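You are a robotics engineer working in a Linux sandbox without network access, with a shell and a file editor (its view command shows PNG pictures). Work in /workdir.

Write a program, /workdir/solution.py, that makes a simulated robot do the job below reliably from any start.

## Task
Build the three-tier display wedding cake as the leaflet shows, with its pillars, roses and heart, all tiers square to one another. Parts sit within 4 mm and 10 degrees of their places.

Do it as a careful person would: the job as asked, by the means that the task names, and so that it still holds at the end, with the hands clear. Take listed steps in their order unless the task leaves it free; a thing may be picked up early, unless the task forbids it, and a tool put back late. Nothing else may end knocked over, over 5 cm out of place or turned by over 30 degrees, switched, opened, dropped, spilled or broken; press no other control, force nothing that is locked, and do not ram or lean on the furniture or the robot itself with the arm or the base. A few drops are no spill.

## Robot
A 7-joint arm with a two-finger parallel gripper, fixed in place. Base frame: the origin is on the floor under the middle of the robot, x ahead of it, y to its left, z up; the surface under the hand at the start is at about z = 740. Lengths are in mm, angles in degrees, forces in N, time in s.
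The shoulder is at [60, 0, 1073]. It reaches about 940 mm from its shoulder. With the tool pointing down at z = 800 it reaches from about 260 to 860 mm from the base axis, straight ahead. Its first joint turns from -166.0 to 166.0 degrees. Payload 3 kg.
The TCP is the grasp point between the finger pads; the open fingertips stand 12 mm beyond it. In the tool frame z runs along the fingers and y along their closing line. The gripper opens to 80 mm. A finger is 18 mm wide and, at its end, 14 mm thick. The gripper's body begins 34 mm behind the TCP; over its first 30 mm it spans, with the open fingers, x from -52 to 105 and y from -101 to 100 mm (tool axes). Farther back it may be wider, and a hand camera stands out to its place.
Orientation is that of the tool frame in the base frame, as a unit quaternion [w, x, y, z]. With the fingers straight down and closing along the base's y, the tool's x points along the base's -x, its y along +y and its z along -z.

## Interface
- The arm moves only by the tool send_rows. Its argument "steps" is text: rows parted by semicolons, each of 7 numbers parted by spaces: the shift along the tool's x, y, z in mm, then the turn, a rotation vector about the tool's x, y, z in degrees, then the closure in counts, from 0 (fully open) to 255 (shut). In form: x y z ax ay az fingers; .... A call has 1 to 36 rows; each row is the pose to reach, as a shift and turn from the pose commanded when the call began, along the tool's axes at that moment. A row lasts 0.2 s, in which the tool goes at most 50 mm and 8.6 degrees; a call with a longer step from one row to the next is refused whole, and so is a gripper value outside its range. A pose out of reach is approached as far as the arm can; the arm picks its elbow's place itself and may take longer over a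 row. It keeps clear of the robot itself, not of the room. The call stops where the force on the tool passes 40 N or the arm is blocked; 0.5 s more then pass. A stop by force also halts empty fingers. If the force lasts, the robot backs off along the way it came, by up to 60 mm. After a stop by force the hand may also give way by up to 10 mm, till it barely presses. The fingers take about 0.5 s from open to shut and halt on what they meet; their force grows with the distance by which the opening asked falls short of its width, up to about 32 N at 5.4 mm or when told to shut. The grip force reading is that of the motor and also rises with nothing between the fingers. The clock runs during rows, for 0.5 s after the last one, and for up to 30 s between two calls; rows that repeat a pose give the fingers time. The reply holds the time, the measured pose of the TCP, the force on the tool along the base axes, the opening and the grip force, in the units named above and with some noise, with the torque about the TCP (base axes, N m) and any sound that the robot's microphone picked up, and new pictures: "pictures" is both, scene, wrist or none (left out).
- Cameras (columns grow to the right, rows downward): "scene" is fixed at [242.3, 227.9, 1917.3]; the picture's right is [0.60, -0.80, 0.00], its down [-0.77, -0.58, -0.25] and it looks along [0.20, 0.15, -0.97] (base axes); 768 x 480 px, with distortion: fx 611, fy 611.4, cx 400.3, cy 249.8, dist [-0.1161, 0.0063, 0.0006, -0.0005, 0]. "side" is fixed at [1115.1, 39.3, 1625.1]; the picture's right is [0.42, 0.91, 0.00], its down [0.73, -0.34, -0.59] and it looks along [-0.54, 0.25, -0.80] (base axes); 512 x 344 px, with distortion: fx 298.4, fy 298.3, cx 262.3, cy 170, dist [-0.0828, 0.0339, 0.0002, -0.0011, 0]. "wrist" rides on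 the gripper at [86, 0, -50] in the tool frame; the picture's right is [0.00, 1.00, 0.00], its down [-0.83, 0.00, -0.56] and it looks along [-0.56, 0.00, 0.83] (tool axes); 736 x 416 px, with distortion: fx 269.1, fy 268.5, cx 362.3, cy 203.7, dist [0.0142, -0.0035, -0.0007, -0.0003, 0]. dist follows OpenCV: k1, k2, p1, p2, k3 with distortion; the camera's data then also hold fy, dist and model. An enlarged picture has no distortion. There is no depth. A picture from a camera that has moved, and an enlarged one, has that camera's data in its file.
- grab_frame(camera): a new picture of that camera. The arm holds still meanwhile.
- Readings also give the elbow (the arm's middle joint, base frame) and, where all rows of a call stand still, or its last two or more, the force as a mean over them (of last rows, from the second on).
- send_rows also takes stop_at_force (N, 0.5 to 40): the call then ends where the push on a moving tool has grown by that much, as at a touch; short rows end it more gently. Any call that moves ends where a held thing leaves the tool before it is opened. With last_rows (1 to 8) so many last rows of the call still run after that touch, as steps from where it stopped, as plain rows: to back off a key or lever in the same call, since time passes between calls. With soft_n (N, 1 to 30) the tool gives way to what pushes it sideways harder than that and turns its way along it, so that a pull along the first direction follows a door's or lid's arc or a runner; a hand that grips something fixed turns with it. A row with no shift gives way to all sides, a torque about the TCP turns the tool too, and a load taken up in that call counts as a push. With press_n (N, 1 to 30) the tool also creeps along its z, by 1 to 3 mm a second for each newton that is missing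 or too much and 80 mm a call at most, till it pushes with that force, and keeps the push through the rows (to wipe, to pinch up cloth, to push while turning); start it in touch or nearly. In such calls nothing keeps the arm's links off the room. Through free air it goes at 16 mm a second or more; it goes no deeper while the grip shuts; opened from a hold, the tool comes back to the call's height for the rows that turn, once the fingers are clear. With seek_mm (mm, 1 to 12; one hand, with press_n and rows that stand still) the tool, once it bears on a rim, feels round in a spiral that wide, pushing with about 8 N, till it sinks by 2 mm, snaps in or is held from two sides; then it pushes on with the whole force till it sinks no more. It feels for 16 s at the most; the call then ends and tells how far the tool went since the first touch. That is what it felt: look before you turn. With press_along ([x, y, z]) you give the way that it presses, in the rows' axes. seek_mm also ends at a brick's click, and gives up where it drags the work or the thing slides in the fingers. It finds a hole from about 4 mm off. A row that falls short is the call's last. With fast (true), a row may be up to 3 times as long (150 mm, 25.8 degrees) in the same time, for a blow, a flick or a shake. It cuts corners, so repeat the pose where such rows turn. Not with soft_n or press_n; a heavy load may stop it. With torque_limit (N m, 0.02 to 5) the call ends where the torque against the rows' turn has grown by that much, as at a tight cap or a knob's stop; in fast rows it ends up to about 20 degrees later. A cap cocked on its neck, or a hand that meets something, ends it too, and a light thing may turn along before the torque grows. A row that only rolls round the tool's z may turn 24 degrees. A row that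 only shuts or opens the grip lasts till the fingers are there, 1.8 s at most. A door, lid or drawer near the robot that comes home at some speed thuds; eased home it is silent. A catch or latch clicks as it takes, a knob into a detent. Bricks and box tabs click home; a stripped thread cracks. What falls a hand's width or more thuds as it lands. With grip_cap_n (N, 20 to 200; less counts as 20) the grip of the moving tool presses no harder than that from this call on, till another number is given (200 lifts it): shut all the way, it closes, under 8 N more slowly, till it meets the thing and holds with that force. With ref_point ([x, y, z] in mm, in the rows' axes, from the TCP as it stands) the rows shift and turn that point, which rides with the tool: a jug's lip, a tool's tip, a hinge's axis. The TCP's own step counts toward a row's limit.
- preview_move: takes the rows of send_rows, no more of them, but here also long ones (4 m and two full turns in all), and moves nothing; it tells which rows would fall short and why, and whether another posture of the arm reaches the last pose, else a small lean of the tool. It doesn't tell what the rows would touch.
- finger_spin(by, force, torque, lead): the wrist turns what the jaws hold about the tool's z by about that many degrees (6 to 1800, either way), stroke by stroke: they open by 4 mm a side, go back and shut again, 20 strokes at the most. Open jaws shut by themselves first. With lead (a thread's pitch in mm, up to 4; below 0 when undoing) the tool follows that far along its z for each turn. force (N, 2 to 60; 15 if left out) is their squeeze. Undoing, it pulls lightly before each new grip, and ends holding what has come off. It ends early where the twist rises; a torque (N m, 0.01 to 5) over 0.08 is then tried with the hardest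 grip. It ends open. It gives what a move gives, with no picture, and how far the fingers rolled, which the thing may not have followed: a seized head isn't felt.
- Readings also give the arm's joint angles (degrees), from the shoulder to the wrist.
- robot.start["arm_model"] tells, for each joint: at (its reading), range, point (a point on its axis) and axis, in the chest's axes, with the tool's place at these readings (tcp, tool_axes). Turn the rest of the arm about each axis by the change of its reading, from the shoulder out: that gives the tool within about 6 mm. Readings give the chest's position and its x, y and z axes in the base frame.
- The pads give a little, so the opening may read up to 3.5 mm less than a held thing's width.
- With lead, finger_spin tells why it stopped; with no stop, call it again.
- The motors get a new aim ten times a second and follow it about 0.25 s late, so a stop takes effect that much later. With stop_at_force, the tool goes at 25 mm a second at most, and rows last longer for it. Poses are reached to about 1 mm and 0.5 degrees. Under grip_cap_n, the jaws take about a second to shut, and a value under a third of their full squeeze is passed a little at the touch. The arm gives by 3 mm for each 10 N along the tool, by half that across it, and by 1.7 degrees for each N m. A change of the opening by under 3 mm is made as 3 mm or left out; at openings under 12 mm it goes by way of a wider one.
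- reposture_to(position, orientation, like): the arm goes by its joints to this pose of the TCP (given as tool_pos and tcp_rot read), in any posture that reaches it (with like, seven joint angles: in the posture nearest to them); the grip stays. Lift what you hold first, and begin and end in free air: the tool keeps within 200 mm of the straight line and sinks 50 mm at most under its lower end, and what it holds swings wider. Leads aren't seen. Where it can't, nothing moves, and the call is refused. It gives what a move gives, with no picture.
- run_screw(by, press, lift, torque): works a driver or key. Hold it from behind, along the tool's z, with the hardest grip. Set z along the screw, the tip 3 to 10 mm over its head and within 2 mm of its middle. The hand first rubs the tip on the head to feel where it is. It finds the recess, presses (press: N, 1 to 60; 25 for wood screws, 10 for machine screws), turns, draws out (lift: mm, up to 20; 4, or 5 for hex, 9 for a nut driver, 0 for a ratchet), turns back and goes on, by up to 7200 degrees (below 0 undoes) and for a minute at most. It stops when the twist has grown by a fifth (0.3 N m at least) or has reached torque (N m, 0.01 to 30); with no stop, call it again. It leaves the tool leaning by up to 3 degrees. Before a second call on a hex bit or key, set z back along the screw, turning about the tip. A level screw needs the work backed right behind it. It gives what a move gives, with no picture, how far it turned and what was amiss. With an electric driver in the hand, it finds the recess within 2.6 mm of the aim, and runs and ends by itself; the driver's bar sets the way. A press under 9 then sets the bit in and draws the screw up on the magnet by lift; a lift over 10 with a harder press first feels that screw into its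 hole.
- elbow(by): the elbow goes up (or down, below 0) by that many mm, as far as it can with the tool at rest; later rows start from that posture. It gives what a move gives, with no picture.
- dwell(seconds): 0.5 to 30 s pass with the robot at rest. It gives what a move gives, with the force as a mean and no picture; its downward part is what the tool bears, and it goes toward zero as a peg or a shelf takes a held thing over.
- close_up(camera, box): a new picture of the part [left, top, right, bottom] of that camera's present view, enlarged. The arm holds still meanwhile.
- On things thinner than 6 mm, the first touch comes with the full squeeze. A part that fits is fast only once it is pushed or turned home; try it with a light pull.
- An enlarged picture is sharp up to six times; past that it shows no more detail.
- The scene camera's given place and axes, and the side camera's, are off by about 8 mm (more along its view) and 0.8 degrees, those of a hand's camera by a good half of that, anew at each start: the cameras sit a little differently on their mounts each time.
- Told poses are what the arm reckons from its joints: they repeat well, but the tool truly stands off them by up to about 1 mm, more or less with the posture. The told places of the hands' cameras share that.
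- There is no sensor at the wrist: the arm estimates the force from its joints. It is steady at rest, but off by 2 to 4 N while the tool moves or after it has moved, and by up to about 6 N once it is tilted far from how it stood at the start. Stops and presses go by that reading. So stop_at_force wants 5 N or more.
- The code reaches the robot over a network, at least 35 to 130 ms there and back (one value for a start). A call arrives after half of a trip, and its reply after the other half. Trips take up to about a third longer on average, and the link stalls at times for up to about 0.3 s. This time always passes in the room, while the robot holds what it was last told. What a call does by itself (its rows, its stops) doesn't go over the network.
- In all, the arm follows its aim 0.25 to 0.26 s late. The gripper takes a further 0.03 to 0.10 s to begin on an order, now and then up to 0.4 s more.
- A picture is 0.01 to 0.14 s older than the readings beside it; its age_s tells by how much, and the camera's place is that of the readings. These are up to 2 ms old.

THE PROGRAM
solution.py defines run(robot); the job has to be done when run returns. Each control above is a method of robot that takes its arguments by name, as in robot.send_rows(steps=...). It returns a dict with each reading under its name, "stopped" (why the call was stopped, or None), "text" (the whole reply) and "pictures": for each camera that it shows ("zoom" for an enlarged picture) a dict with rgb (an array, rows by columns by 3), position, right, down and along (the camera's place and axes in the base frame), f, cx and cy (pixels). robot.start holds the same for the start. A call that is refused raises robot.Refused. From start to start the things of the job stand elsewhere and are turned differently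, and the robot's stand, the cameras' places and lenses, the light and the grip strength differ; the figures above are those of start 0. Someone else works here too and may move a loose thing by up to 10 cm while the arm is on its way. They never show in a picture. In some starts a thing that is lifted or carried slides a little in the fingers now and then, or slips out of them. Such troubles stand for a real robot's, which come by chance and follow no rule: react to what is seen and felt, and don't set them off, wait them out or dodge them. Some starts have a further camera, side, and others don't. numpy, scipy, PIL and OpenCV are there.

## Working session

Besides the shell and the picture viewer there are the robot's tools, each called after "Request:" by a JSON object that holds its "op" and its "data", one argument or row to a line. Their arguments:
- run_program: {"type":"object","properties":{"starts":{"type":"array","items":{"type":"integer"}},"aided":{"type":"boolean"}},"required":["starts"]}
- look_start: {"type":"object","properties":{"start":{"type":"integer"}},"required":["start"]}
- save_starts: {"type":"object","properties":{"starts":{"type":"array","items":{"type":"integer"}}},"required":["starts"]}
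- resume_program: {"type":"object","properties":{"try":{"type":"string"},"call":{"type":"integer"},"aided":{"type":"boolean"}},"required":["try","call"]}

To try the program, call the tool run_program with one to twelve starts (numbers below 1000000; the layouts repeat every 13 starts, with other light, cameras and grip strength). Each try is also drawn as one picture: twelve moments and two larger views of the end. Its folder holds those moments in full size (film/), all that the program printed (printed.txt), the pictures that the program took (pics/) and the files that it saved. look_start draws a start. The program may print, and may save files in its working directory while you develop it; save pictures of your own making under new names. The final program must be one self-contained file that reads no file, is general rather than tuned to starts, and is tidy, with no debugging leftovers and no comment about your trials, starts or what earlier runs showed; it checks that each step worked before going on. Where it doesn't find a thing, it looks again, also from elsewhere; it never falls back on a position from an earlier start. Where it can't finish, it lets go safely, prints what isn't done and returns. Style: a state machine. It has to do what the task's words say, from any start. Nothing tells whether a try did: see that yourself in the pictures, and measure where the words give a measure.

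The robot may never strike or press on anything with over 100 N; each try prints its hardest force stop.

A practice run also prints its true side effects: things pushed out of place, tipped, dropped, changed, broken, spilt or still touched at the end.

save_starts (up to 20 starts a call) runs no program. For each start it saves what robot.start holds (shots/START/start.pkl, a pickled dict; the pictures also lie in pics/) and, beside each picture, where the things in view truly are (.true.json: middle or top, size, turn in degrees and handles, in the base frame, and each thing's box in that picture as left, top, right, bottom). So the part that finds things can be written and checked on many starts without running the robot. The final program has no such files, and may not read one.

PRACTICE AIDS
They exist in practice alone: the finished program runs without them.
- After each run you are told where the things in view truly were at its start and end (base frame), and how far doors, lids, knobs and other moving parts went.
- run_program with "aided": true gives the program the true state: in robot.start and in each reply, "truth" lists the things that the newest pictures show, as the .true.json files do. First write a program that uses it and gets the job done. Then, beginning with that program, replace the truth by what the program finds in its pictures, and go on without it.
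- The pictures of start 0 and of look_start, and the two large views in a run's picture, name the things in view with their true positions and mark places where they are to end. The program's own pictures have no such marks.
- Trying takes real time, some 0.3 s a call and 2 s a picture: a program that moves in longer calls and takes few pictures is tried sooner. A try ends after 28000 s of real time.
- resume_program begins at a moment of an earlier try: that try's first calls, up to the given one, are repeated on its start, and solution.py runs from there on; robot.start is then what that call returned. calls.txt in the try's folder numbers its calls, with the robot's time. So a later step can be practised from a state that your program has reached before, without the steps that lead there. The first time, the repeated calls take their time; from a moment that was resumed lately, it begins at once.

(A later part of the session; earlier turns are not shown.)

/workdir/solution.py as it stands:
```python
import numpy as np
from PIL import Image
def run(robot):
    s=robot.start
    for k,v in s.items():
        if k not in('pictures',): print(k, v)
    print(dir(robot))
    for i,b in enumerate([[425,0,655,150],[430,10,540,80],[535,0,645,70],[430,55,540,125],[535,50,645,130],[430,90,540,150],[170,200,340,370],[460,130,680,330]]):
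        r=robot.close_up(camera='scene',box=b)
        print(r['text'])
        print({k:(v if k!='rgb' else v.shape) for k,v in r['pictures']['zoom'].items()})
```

View /workdir/v/g0.png

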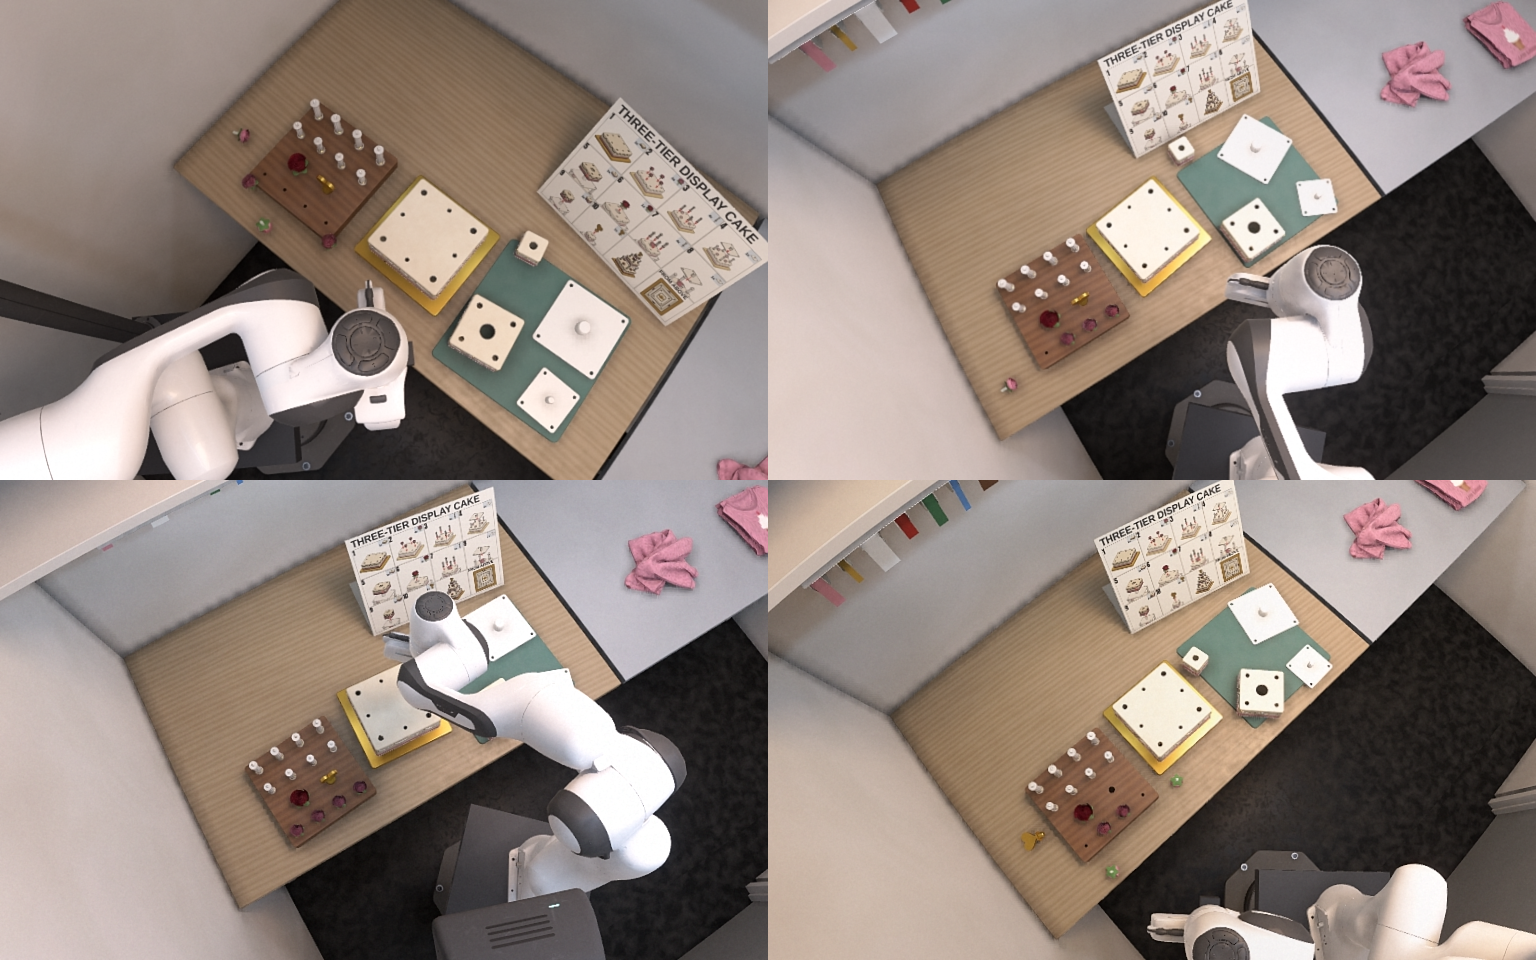

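View /workdir/v/g1.png

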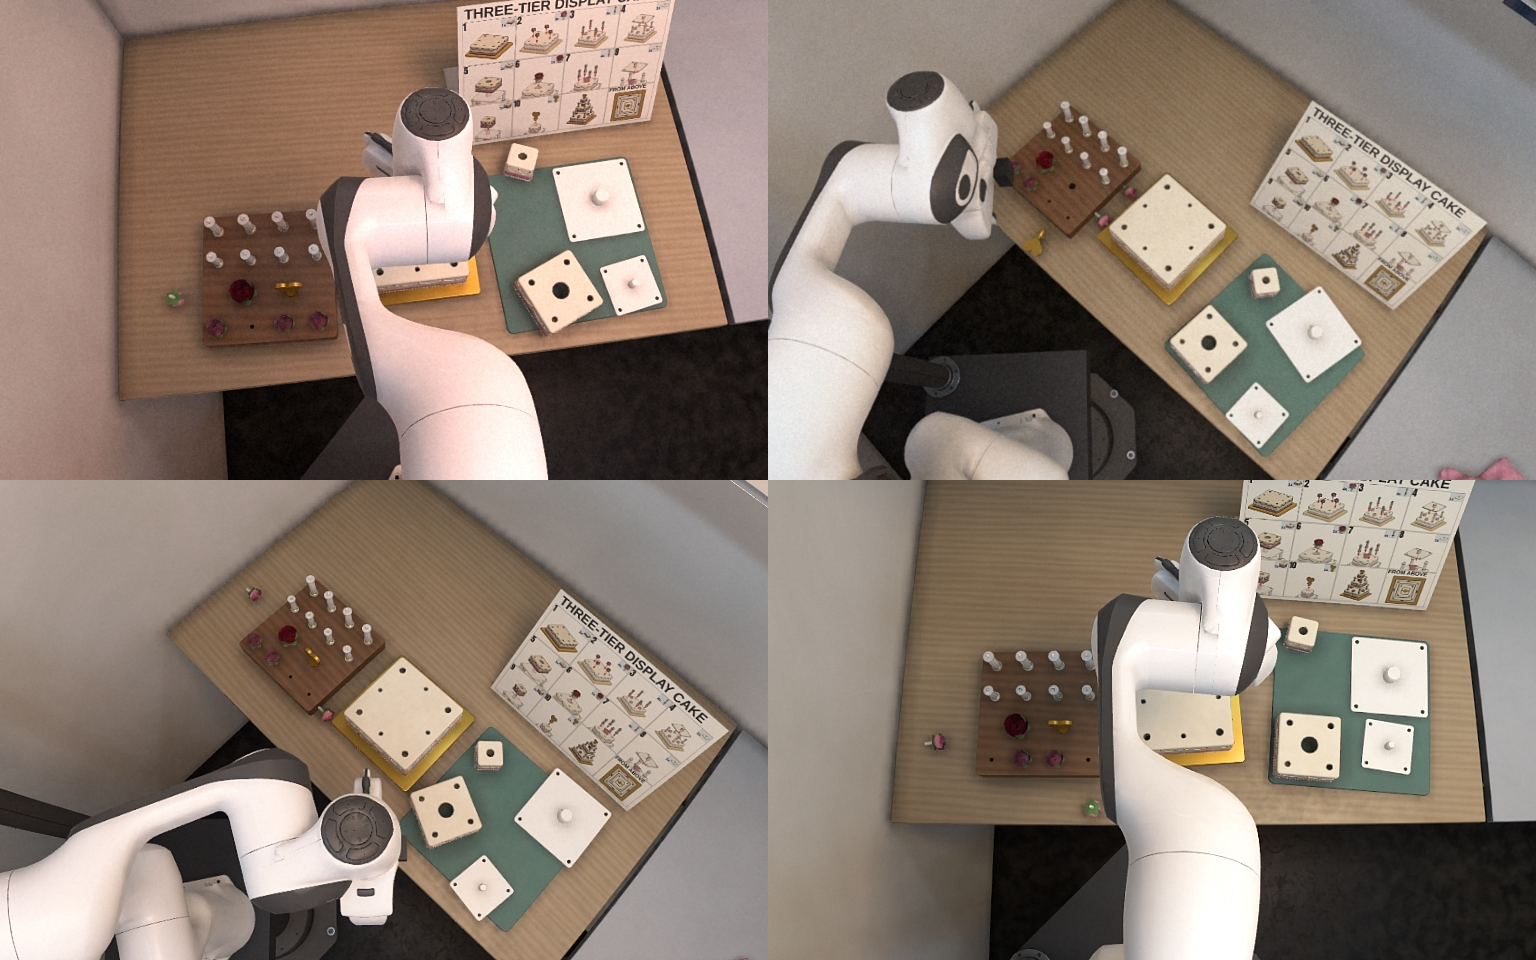

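View /workdir/v/g2.png

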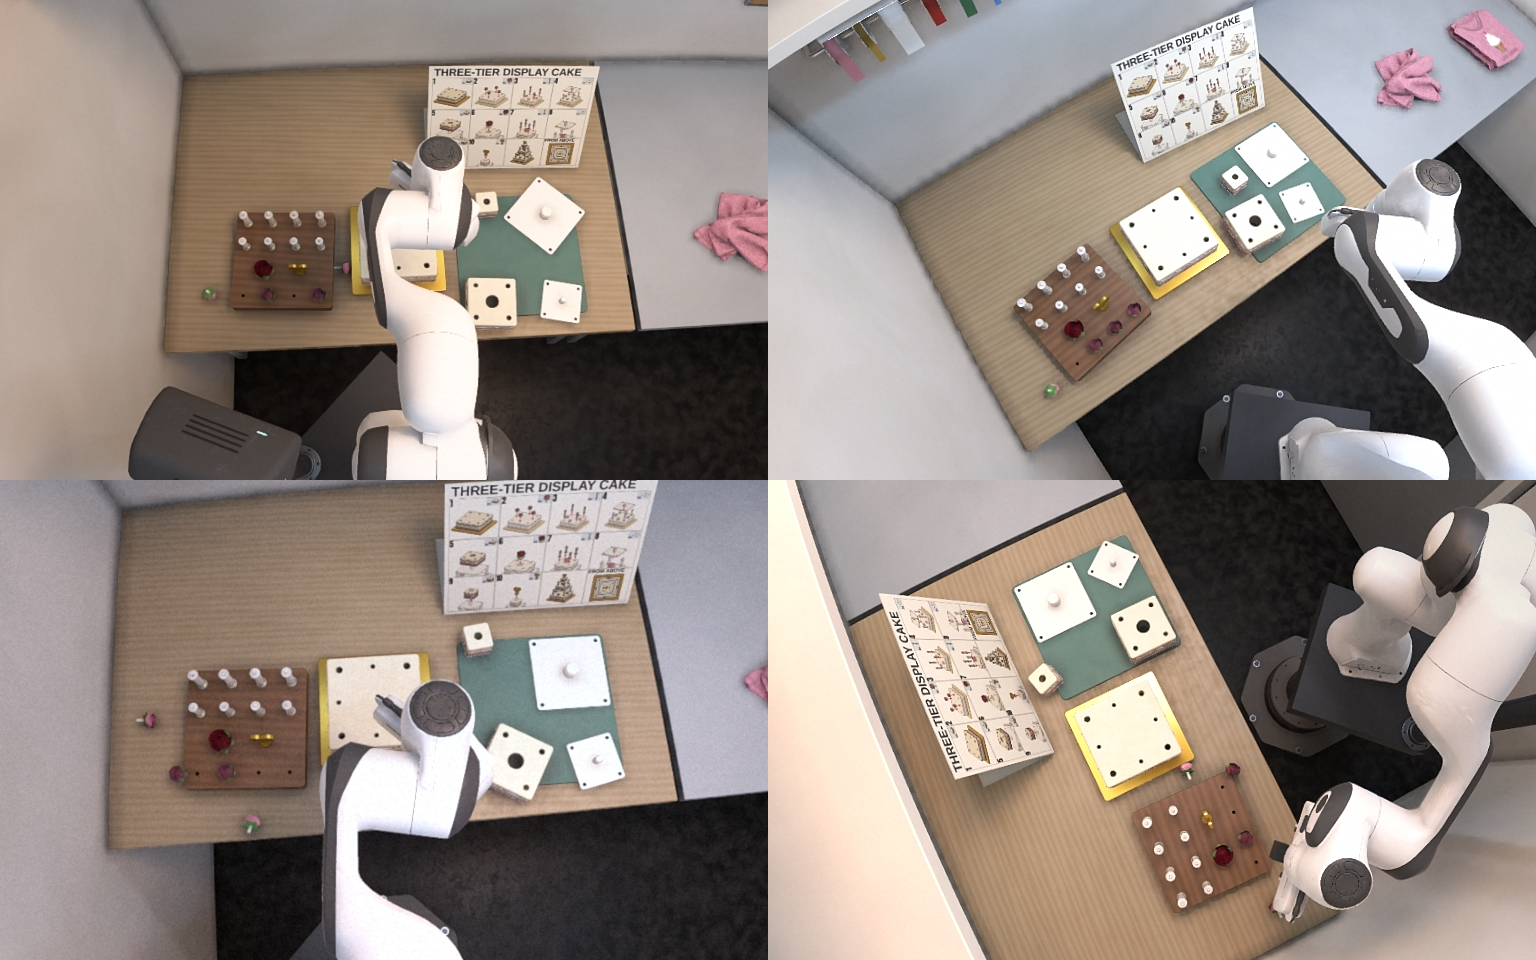

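View /workdir/runs/002_start0/film.png

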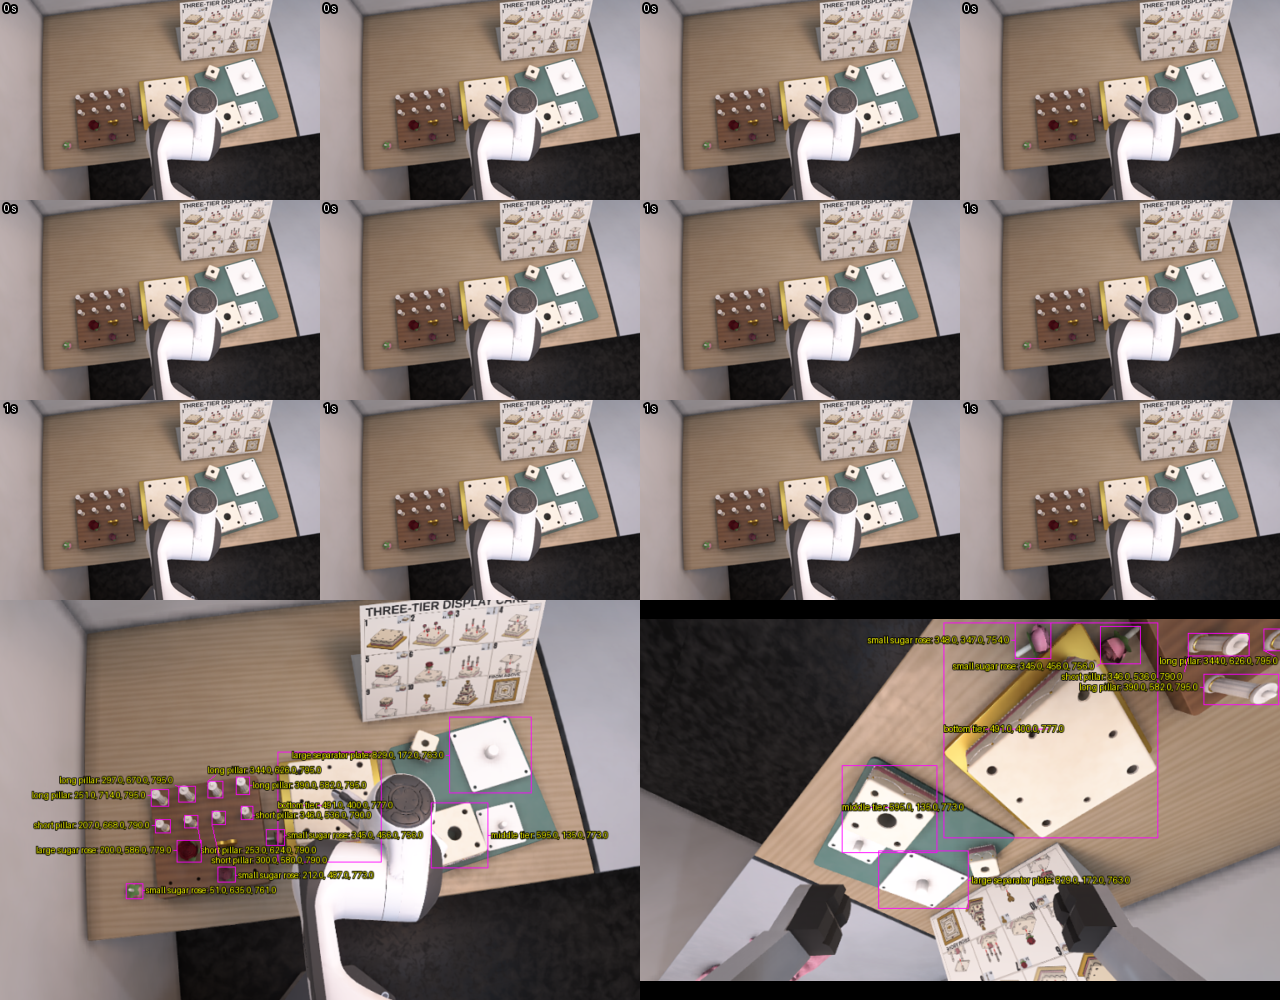

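```bash
cd /workdir; mkdir -p dev; cat > dev/base0.py <<'E'
import numpy as np, cv2, pickle, time
from scipy.spatial.transform import Rotation as Rot
np.set_printoptions(precision=2,suppress=True,linewidth=160)
def rot(axis,deg): return Rot.from_euler(axis,deg,degrees=True).as_matrix()
DOWN=np.diag([-1.,1,-1])
def ori(yaw,tilt=0): return rot('z',yaw)@DOWN@rot('y',tilt)
class A:
    def __init__(s,robot):
        s.r=robot; s.take(robot.start); s.g=0; s.log=[]
    def take(s,r):
        if 'tool_pos' in r:
            s.last=r; s.p=np.array(r['tool_pos'],float); w,x,y,z=r['tcp_rot']; s.R=Rot.from_quat([x,y,z,w]).as_matrix()
        return r
    def go(s,p=None,R=None,g=None,step=45,ang=8,hold=0,**kw):
        p=s.p if p is None else np.array(p,float); R=s.R if R is None else R
        if g is not None: s.g=g
        d=s.R.T@(p-s.p); w=Rot.from_matrix(s.R.T@R).as_rotvec(degrees=True)
        n=int(max(1,np.ceil(np.linalg.norm(d)/step),np.ceil(np.linalg.norm(w)/ang)))
        rows=[np.r_[d*k/n,w*k/n] for k in list(range(1,n+1))+[n]*hold]
        r=s.take(s.r.send_rows(steps=';'.join(' '.join('%.3f'%v for v in x)+' %d'%s.g for x in rows),**kw))
        print('go',p,'->',s.p,'dR',Rot.from_matrix(s.R.T@R).as_rotvec(degrees=True),'F',r['ft_force'],'w',r['gripper_width'],r['finger_force'],'q',r['joint angles'],r['stopped'],'t',r['time'])
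        return r
    def pic(s,cam='wrist',box=None,tag=''):
        r=s.r.close_up(camera=cam,box=box) if box is not None else s.r.grab_frame(camera=cam)
        P=r['pictures']['zoom' if box is not None else cam]
        s.log.append(dict(tag=tag,cam=cam,box=box,P=P,p=s.p.copy(),R=s.R.copy(),q=s.last['joint angles'],truth=r.get('truth'),w=s.last['gripper_width']))
        return P
    def zoom_at(s,P,X,half,cam='wrist',tag=''):
        d=np.array(X)-P['position']; z=d@P['along']
        u=P['cx']+P['f']*(d@P['right'])/z; v=P['cy']+P['f']*(d@P['down'])/z; h=P['f']*half/z
        H,W=P['rgb'].shape[:2]
        return s.pic(cam,[int(max(0,u-h*W/H)),int(max(0,v-h)),int(min(W,u+h*W/H)),int(min(H,v+h))],tag)
    def look(s,X,yaw,dist,tilt=0):
        R=ori(yaw,tilt); c=np.array([86,0,-50.]); al=np.array([-.562,0,.827])
        s.go(np.array(X)-R@(c+al*dist),R)
    def save(s): pickle.dump(s.log,open('log.pkl','wb'))
E
cat > dev/e1.py <<'E'
def run(robot):
    a=A(robot)
    C=[491,400,814]
    for yaw,tilt,dist in [(45,0,250),(45,30,220),(-30,10,230),(120,10,230),(200,10,230),(45,-20,260)]:
        a.look(C,yaw,dist,tilt); P=a.pic(tag='cake')
        if yaw==45 and tilt==30:
            print(a.last['text'])
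            a.zoom_at(P,[491,400+99,814],25,tag='hole'); a.zoom_at(P,[491+50,400+50,814],25,tag='hole')
    a.go([400,500,1000],ori(45))
    for yaw,tilt,dist in [(45,0,260),(45,30,240),(10,-20,270)]:
        a.look([270,590,790],yaw,dist,tilt); P=a.pic(tag='rack')
        for X,h in [([390,582,805],55),([346,536,800],45),([200,586,785],35),([212,487,780],30),([262,525,795],40),([345,456,756],32)]:
            a.zoom_at(P,X,h,tag='part')
    a.go([400,300,1000],ori(45))
    for yaw,tilt,dist in [(20,0,260),(20,30,240),(-30,-10,270)]:
        a.look([680,140,770],yaw,dist,tilt); P=a.pic(tag='mat')
        for X,h in [([829,172,760],100),([595,135,780],80),([690,60,760],70),([730,290,770],50)]:
            a.zoom_at(P,X,h,tag='part')
    a.save()
E
cat dev/base0.py dev/e1.py > solution.py
```

```text
(no output)
```

Request:
{"op": "run_program", "data": {
  "starts": [0],
  "aided": true
}}

```text
start 0: the program ran to its end; ended at 40 s after 58 calls; force stops 0; side effects: none; picture: runs/003_start0/film.png
truly, at the start (base frame, mm): bottom tier middle [491.0, 400.0, 777.0], turned -45.0 degrees; small sugar rose middle [51.0, 635.0, 761.0], turned 63.0 degrees; long pillar middle [251.0, 714.0, 795.0], turned -43.0 degrees; short pillar middle [207.0, 668.0, 790.0], turned -43.0 degrees; small sugar rose middle [345.0, 456.0, 756.0], turned -134.0 degrees; long pillar middle [297.0, 670.0, 795.0], turned -43.0 degrees; short pillar middle [253.0, 624.0, 790.0], turned -43.0 degrees; small sugar rose middle [212.0, 487.0, 773.0], turned -43.0 degrees; long pillar middle [344.0, 626.0, 795.0], turned -43.0 degrees; short pillar middle [300.0, 580.0, 790.0], turned -43.0 degrees; small sugar rose middle [348.0, 347.0, 754.0], turned 46.0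 degrees; long pillar middle [390.0, 582.0, 795.0], turned -43.0 degrees; short pillar middle [346.0, 536.0, 790.0], turned -43.0 degrees; large separator plate middle [829.0, 172.0, 763.0], turned -35.0 degrees; middle tier middle [595.0, 135.0, 773.0], turned -35.0 degrees; large sugar rose middle [200.0, 586.0, 779.0], turned -43.0 degrees
truly, at the end (base frame, mm): bottom tier middle [491.0, 400.0, 777.0], turned -45.0 degrees; small sugar rose middle [51.0, 635.0, 761.0], turned 63.0 degrees; long pillar middle [251.0, 714.0, 795.0], turned -43.0 degrees; short pillar middle [207.0, 668.0, 790.0], turned -43.0 degrees; small sugar rose middle [345.0, 456.0, 756.0], turned -134.0 degrees; long pillar middle [297.0, 670.0, 795.0], turned -43.0 degrees; short pillar middle [253.0, 624.0, 790.0], turned -43.0 degrees; small sugar rose middle [212.0, 487.0, 773.0], turned -43.0 degrees; long pillar middle [344.0, 626.0, 795.0], turned -43.0 degrees; short pillar middle [300.0, 580.0, 790.0], turned -43.0 degrees; small sugar rose middle [348.0, 347.0, 754.0], turned 46.0 degrees; long pillar middle [390.0, 582.0, 795.0], turned -43.0 degrees; short pillar middle [346.0, 536.0, 790.0], turned -43.0 degrees; large separator plate middle [829.0, 172.0, 763.0], turned -35.0 degrees; middle tier middle [595.0, 135.0, 773.0], turned -35.0 degrees; large sugar rose middle [200.0, 586.0, 779.0], turned -43.0 degrees
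o [514.6  423.6  947.08] -> [515.  422.8 948. ] dR [0.16 0.39 0.27] F [0.0, -1.2, -0.2] w 80.0 0.0 q [40.1, 39.7, 4.3, 76.0, -3.0, 94.0, -0.5] None t 3.3
time: 3.3
tool_pos: [515.0, 422.8, 948.0]
tcp_rot: [-0.237, -0.372, 0.893, -0.096]
ft_force: [0.0, -1.2, -0.2]
ft_torque: [0.05, 0.05, 0.1]
gripper_width: 80.0
finger_force: 0.0
joint angles: [40.1, 39.7, 4.3, 76.0, -3.0, 94.0, -0.5]
elbow: [259.2, 175.0, 1263.1]
joints allow a turn about the tool's z of: [130.0, -230.0]
chest position: [0.1, 0.1, 1073.1]
chest axes: [[1.0, 0.0, 0.0], [0.0, 1.0, 0.0001], [0.0, -0.0001, 1.0]]
go [475.19 409.13 959.59] -> [474.4 409.5 959. ] dR [ 0.11  0.12 -0.24] F [1.0, -1.7, 0.0] w 80.0 0.0 q [44.7, 14.8, -2.5, 115.9, 12.7, 52.9, 64.6] None t 6.4
go [500.13 384.19 959.59] -> [500.4 384.1 959.4] dR [-0.11 -0.02  0.27] F [0.1, -1.4, 0.6] w 80.0 0.1 q [34.7, 15.0, 9.1, 115.9, -15.3, 52.6, -67.1] None t 11.1
go [508.15 406.24 959.59] -> [508.4 406.  959.9] dR [0.33 0.16 0.14] F [-1.3, -1.9, -0.1] w 80.0 0.0 q [22.9, 14.5, 20.3, 120.7, -14.8, 37.5, -146.7] None t 13.8
go [411.14 320.14 948.51] -> [411.2 320.6 948.5] dR [ 0.09  0.01 -0.53] F [0.8, -1.8, 0.6] w 80.0 0.0 q [23.0, -6.2, 21.2, 153.9, 12.0, 12.1, -11.3] None t 18.7
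go [ 400.  500. 1000.] -> [399.1 500.5 999.5] dR [-0.32 -0.13  0.03] F [0.1, -2.2, 0.6] w 80.0 0.2 q [31.8, 15.2, 25.7, 111.3, -8.3, 55.4, 16.5] None t 20.4
go [227.49 547.49 955.02] -> [227.2 546.6 956.1] dR [0.17 0.19 0.28] F [-0.6, -1.0, 0.7] w 80.0 0.0 q [42.3, 14.0, 31.5, 121.0, -9.8, 47.2, 34.5] None t 22.0
go [292.56 612.56 943.03] -> [292.1 612.5 942.9] dR [ 0.1  -0.04  0.19] F [0.8, -2.2, -0.3] w 80.0 0.0 q [48.7, 49.6, 27.7, 65.7, -7.3, 95.9, 28.4] None t 24.5
go [150.79 568.98 930.35] -> [150.9 569.8 930.5] dR [-0.17  0.11 -0.18] F [0.0, -0.9, 1.2] w 80.0 0.1 q [66.2, 15.2, 18.7, 123.1, -36.8, 43.1, 101.8] None t 27.6
go [ 400.  300. 1000.] -> [400.4 299.2 999.5] dR [0.32 0.13 0.43] F [-0.4, -0.1, -1.4] w 80.0 0.0 q [43.1, -10.7, -1.9, 142.2, 0.0, 48.4, -4.1] None t 30.9
go [623.51 119.44 935.02] -> [621.5 119.3 935.6] dR [-0.56 -0.1  -0.19] F [0.3, -0.4, 0.5] w 80.0 0.2 q [29.5, 15.1, -17.9, 121.0, 5.8, 44.8, -11.7] None t 33.7
go [709.98 150.91 923.03] -> [710.7 150.2 923.2] dR [0.28 0.29 0.09] F [0.1, -0.5, -0.2] w 80.0 0.1 q [21.8, 54.5, -14.5, 55.3, 7.2, 100.8, -10.4] None t 36.5
go [597.87 187.42 929.24] -> [598.1 186.9 930.1] dR [ 0.   -0.15 -0.25] F [0.0, -1.8, 0.9] w 80.0 0.1 q [47.6, 13.8, -27.3, 127.3, -2.5, 34.2, 53.6] None t 39.3
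```

```bash
cd /workdir; ls runs runs/*3_start0 runs/*3_start0/pics | head -150 | tr '\n' ' '; cat runs/*3_start0/printed.txt
```

```text
runs: 002_start0 003_start0  runs/003_start0: calls.txt film film.png log.pkl pics printed.txt solution.py  runs/003_start0/pics: 000_scene.json 000_scene.png 000_side.json 000_side.png 000_wrist.json 000_wrist.png 002_wrist.json 002_wrist.png 004_wrist.json 004_wrist.png 005_zoom.json 005_zoom.png 006_zoom.json 006_zoom.png 009_wrist.json 009_wrist.png 011_wrist.json 011_wrist.png 014_wrist.json 014_wrist.png 016_wrist.json 016_wrist.png 020_wrist.json 020_wrist.png 021_zoom.json 021_zoom.png 022_zoom.json 022_zoom.png 023_zoom.json 023_zoom.png 024_zoom.json 024_zoom.png 025_zoom.json 025_zoom.png 026_zoom.json 026_zoom.png 028_wrist.json 028_wrist.png 029_zoom.json 029_zoom.png 030_zoom.json 030_zoom.png 031_zoom.json 031_zoom.png 032_zoom.json 032_zoom.png 033_zoom.json 033_zoom.png 034_zoom.json 034_zoom.png 037_wrist.json 037_wrist.png 038_zoom.json 038_zoom.png 039_zoom.json 039_zoom.png 040_zoom.json 040_zoom.png 041_zoom.json 041_zoom.png 042_zoom.json 042_zoom.png 043_zoom.json 043_zoom.png 047_wrist.json 047_wrist.png 048_zoom.json 048_zoom.png 049_zoom.json 049_zoom.png 050_zoom.json 050_zoom.png 051_zoom.json 051_zoom.png 053_wrist.json 053_wrist.png 054_zoom.json 054_zoom.png 055_zoom.json 055_zoom.png 056_zoom.json 056_zoom.png 057_zoom.json 057_zoom.png 060_wrist.json 060_wrist.png 061_zoom.json 061_zoom.png 062_zoom.json 062_zoom.png 063_zoom.json 063_zoom.png 064_zoom.json 064_zoom.png go [452.46 361.46 970.75] -> [452.5 362.1 970.7] dR [-0.23 -0.34 -0.08] F [-0.4, -2.6, 0.7] w 80.0 0.0 q [38.3, 5.1, 4.5, 128.0, -0.9, 47.2, -1.6] None t 1.8
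go [514.6  423.6  947.08] -> [515.  422.8 948. ] dR [0.16 0.39 0.27] F [0.0, -1.2, -0.2] w 80.0 0.0 q [40.1, 39.7, 4.3, 76.0, -3.0, 94.0, -0.5] None t 3.3
time: 3.3
tool_pos: [515.0, 422.8, 948.0]
tcp_rot: [-0.237, -0.372, 0.893, -0.096]
ft_force: [0.0, -1.2, -0.2]
ft_torque: [0.05, 0.05, 0.1]
gripper_width: 80.0
finger_force: 0.0
joint angles: [40.1, 39.7, 4.3, 76.0, -3.0, 94.0, -0.5]
elbow: [259.2, 175.0, 1263.1]
joints allow a turn about the tool's z of: [130.0, -230.0]
chest position: [0.1, 0.1, 1073.1]
chest axes: [[1.0, 0.0, 0.0], [0.0, 1.0, 0.0001], [0.0, -0.0001, 1.0]]
go [475.19 409.13 959.59] -> [474.4 409.5 959. ] dR [ 0.11  0.12 -0.24] F [1.0, -1.7, 0.0] w 80.0 0.0 q [44.7, 14.8, -2.5, 115.9, 12.7, 52.9, 64.6] None t 6.4
go [500.13 384.19 959.59] -> [500.4 384.1 959.4] dR [-0.11 -0.02  0.27] F [0.1, -1.4, 0.6] w 80.0 0.1 q [34.7, 15.0, 9.1, 115.9, -15.3, 52.6, -67.1] None t 11.1
go [508.15 406.24 959.59] -> [508.4 406.  959.9] dR [0.33 0.16 0.14] F [-1.3, -1.9, -0.1] w 80.0 0.0 q [22.9, 14.5, 20.3, 120.7, -14.8, 37.5, -146.7] None t 13.8
go [411.14 320.14 948.51] -> [411.2 320.6 948.5] dR [ 0.09  0.01 -0.53] F [0.8, -1.8, 0.6] w 80.0 0.0 q [23.0, -6.2, 21.2, 153.9, 12.0, 12.1, -11.3] None t 18.7
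go [ 400.  500. 1000.] -> [399.1 500.5 999.5] dR [-0.32 -0.13  0.03] F [0.1, -2.2, 0.6] w 80.0 0.2 q [31.8, 15.2, 25.7, 111.3, -8.3, 55.4, 16.5] None t 20.4
go [227.49 547.49 955.02] -> [227.2 546.6 956.1] dR [0.17 0.19 0.28] F [-0.6, -1.0, 0.7] w 80.0 0.0 q [42.3, 14.0, 31.5, 121.0, -9.8, 47.2, 34.5] None t 22.0
go [292.56 612.56 943.03] -> [292.1 612.5 942.9] dR [ 0.1  -0.04  0.19] F [0.8, -2.2, -0.3] w 80.0 0.0 q [48.7, 49.6, 27.7, 65.7, -7.3, 95.9, 28.4] None t 24.5
go [150.79 568.98 930.35] -> [150.9 569.8 930.5] dR [-0.17  0.11 -0.18] F [0.0, -0.9, 1.2] w 80.0 0.1 q [66.2, 15.2, 18.7, 123.1, -36.8, 43.1, 101.8] None t 27.6
go [ 400.  300. 1000.] -> [400.4 299.2 999.5] dR [0.32 0.13 0.43] F [-0.4, -0.1, -1.4] w 80.0 0.0 q [43.1, -10.7, -1.9, 142.2, 0.0, 48.4, -4.1] None t 30.9
go [623.51 119.44 935.02] -> [621.5 119.3 935.6] dR [-0.56 -0.1  -0.19] F [0.3, -0.4, 0.5] w 80.0 0.2 q [29.5, 15.1, -17.9, 121.0, 5.8, 44.8, -11.7] None t 33.7
go [709.98 150.91 923.03] -> [710.7 150.2 923.2] dR [0.28 0.29 0.09] F [0.1, -0.5, -0.2] w 80.0 0.1 q [21.8, 54.5, -14.5, 55.3, 7.2, 100.8, -10.4] None t 36.5
go [597.87 187.42 929.24] -> [598.1 186.9 930.1] dR [ 0.   -0.15 -0.25] F [0.0, -1.8, 0.9] w 80.0 0.1 q [47.6, 13.8, -27.3, 127.3, -2.5, 34.2, 53.6] None t 39.3
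```

```bash
cd /workdir; cat > mont.py <<'E'
import sys
from PIL import Image, ImageDraw
def mont(files,out,cols=2,scale=1):
    ims=[Image.open(f).convert('RGB') for f in files]
    ims=[i.resize((int(i.size[0]*scale),int(i.size[1]*scale)),Image.LANCZOS) for i in ims]
    W=max(i.size[0] for i in ims);H=max(i.size[1] for i in ims)
    o=Image.new('RGB',(cols*W,-(-len(ims)//cols)*H))
    for k,i in enumerate(ims):
        ImageDraw.Draw(i).text((2,2),files[k].split('/')[-1],fill=(255,255,0))
        o.paste(i,((k%cols)*W,(k//cols)*H))
    o.save(out)
if __name__=='__main__':
    import glob
    d=sys.argv[1]; cols=int(sys.argv[2]); sc=float(sys.argv[3])
    fs=[glob.glob(f'{d}/pics/{int(n):03d}_*.png')[0] for n in sys.argv[4:]]
    mont(fs,'v/m.png',cols,sc)
E
python3 mont.py runs/003_start0 2 1 2 4 5 6 20 28; cp v/m.png v/m1.png;  python3 mont.py runs/003_start0 2 1 21 22 23 24 25 26; cp v/m.png v/m2.png; python3 mont.py runs/003_start0 2 1 38 39 40 41 42 43; cp v/m.png v/m3.png; cat runs/003_start0/calls.txt | head -12 | cut -c1-200
```

```text
1 1.8 s send_rows
2 1.9 s grab_frame
3 3.3 s send_rows
4 3.5 s grab_frame
5 3.6 s close_up
6 3.7 s close_up
7 6.4 s send_rows
8 6.5 s grab_frame
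9 11.1 s send_rows
10 11.2 s grab_frame
11 13.8 s send_rows
12 13.9 s grab_frame
```

View /workdir/v/m1.png

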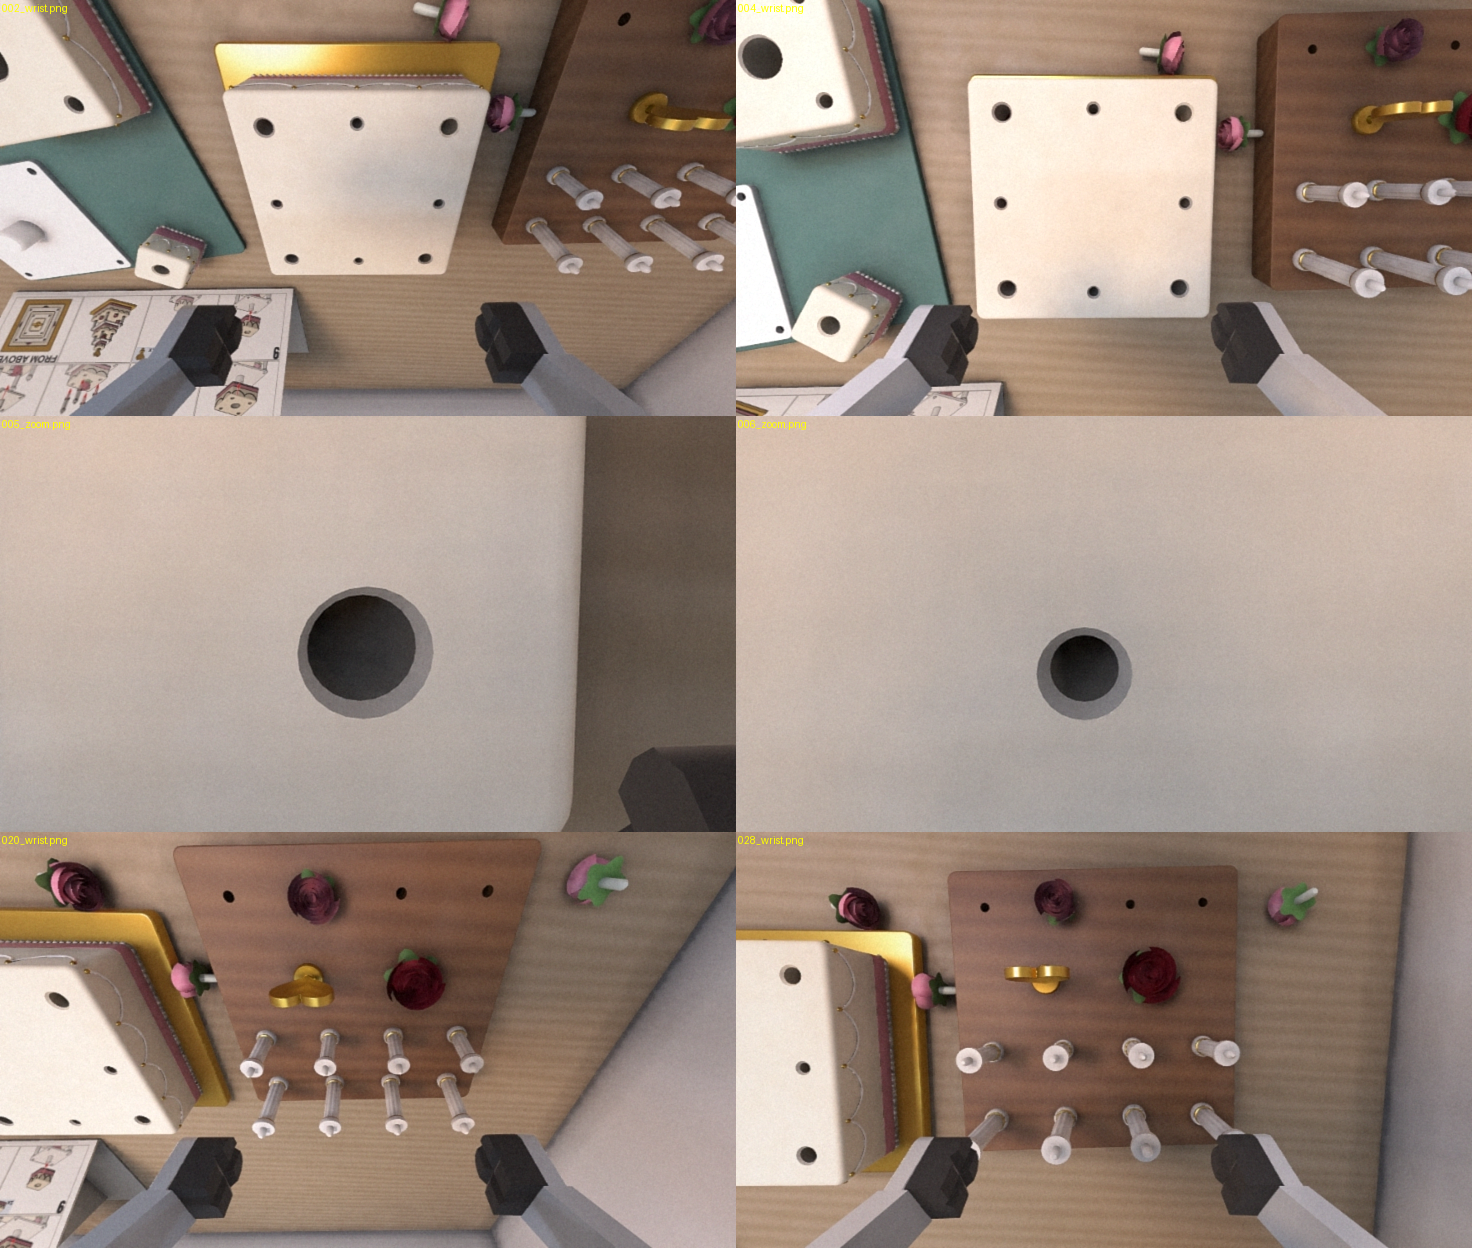

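View /workdir/v/m2.png

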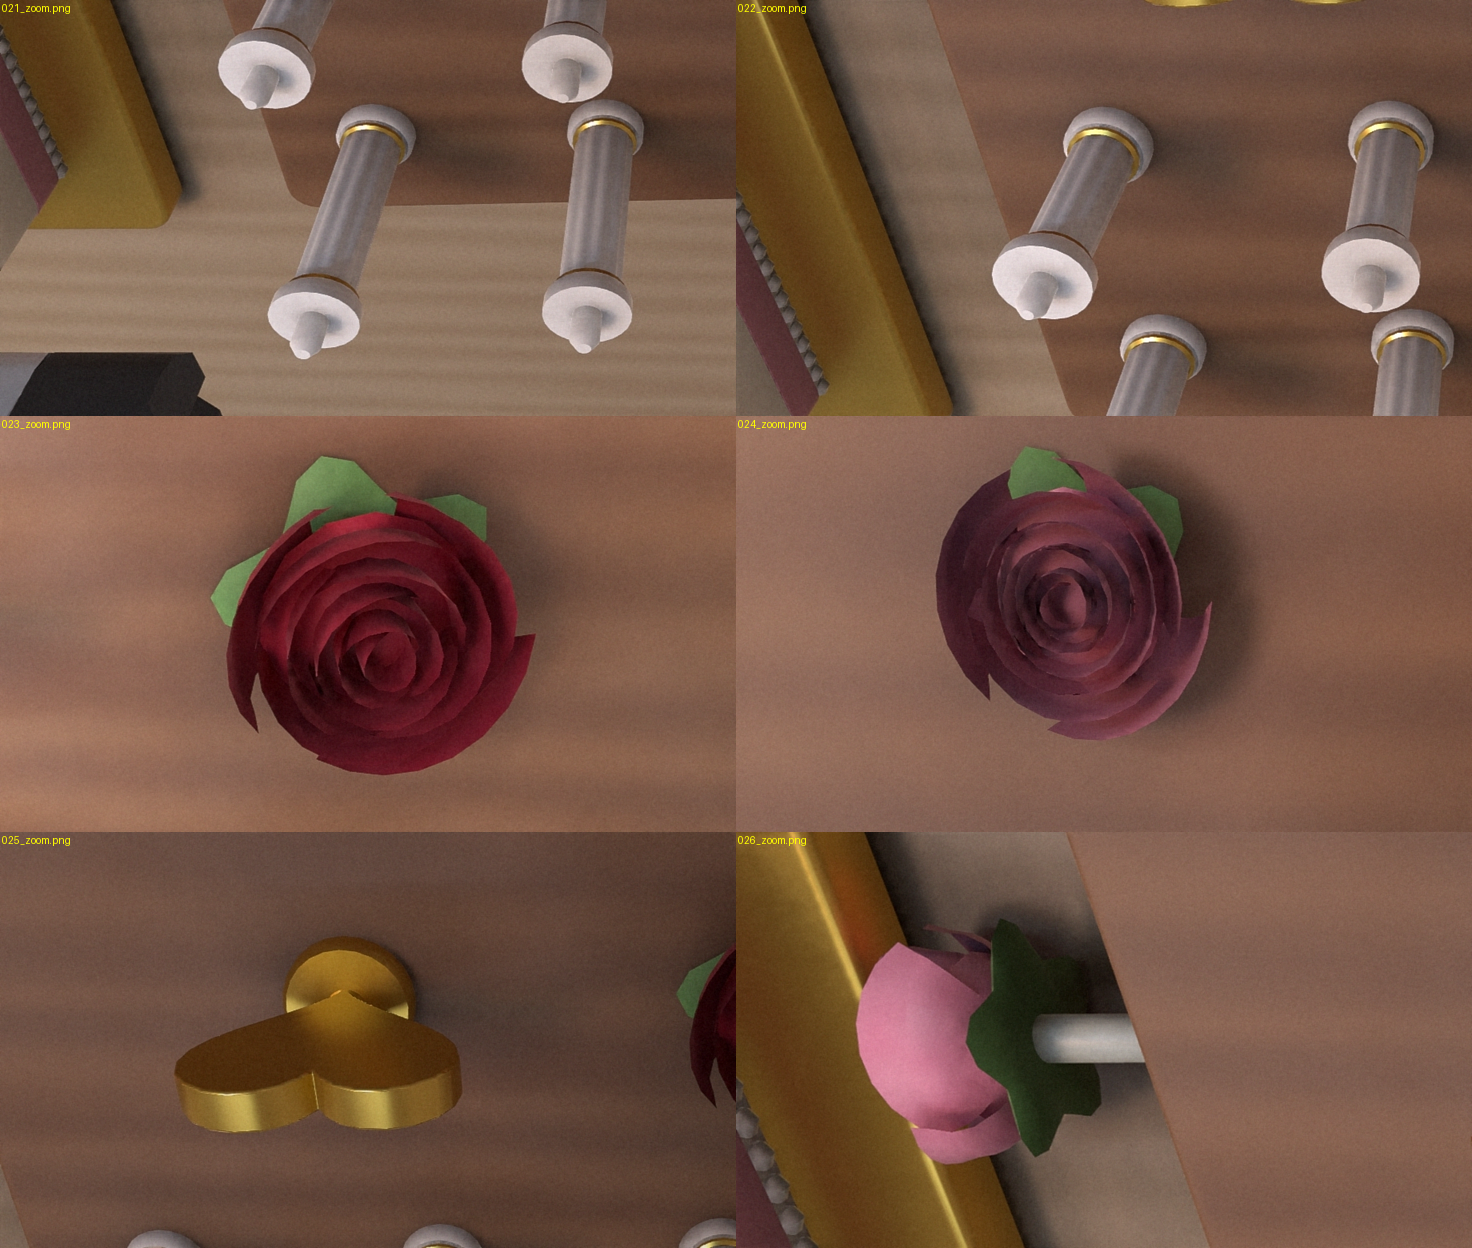

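View /workdir/v/m3.png

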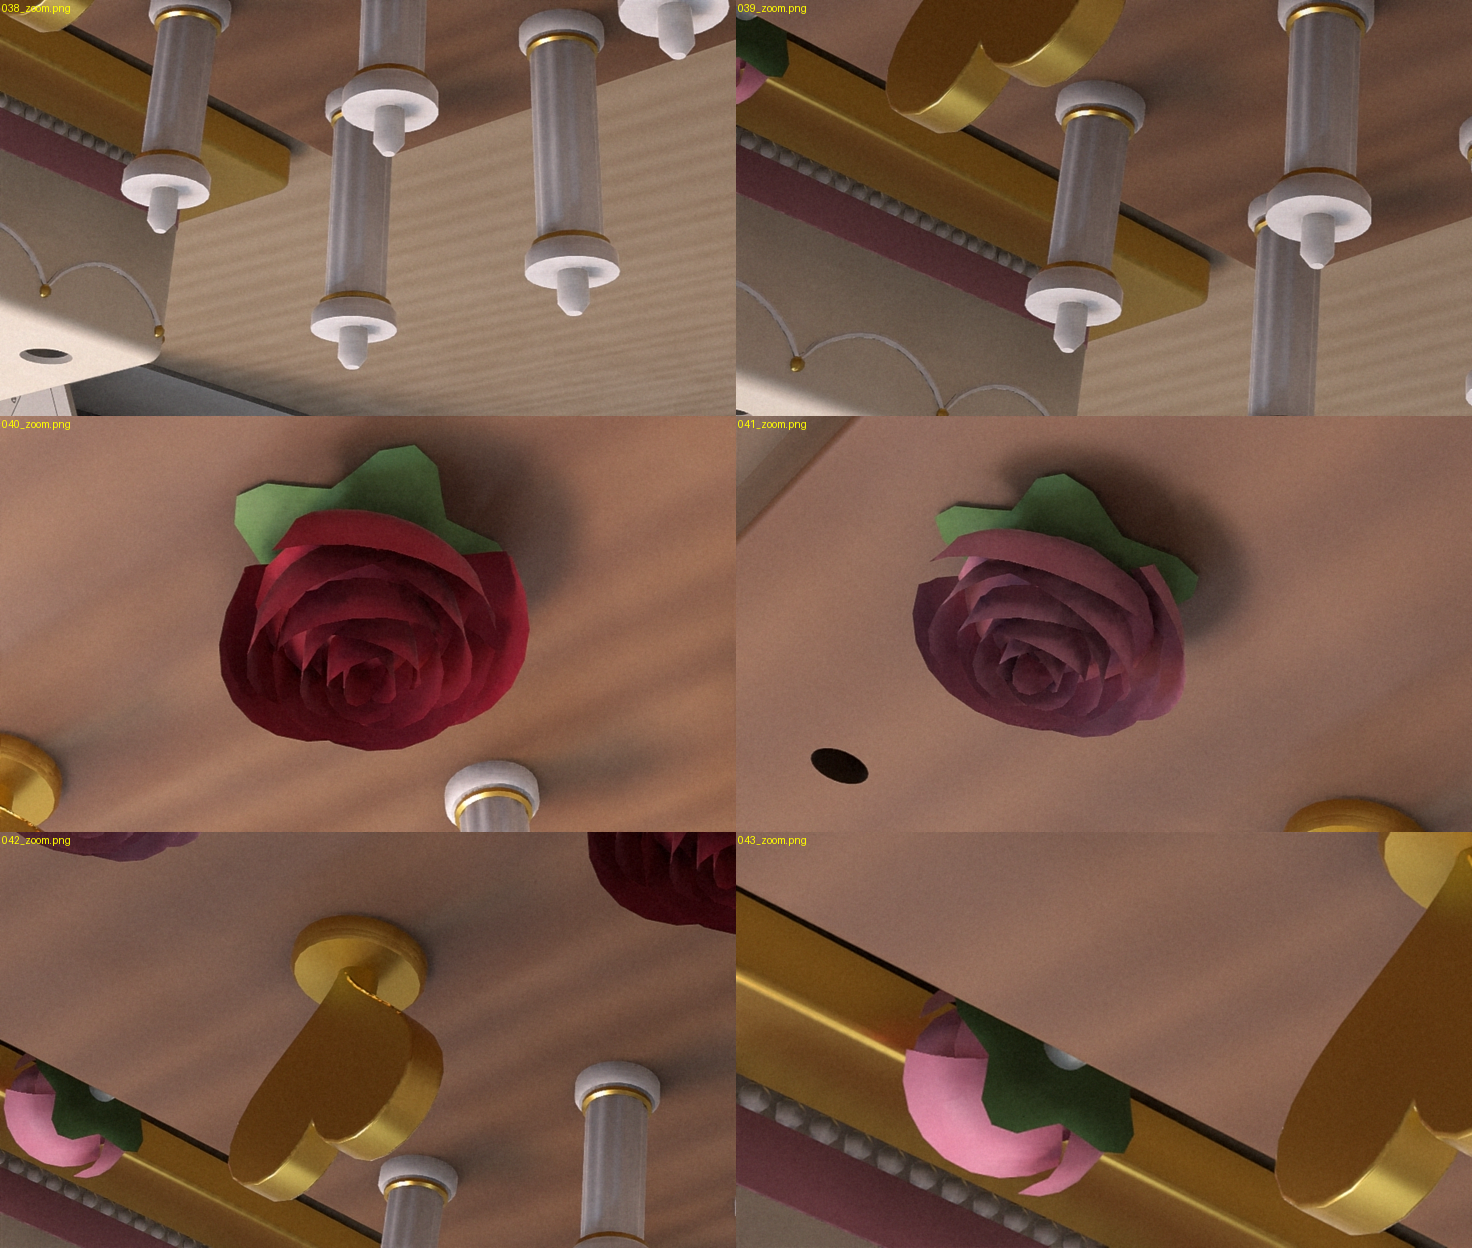

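```bash
cd /workdir; python3 mont.py runs/003_start0 2 1 47 48 49 50 51 60 62 64; cp v/m.png v/m1.png
```

```text
(no output)
```

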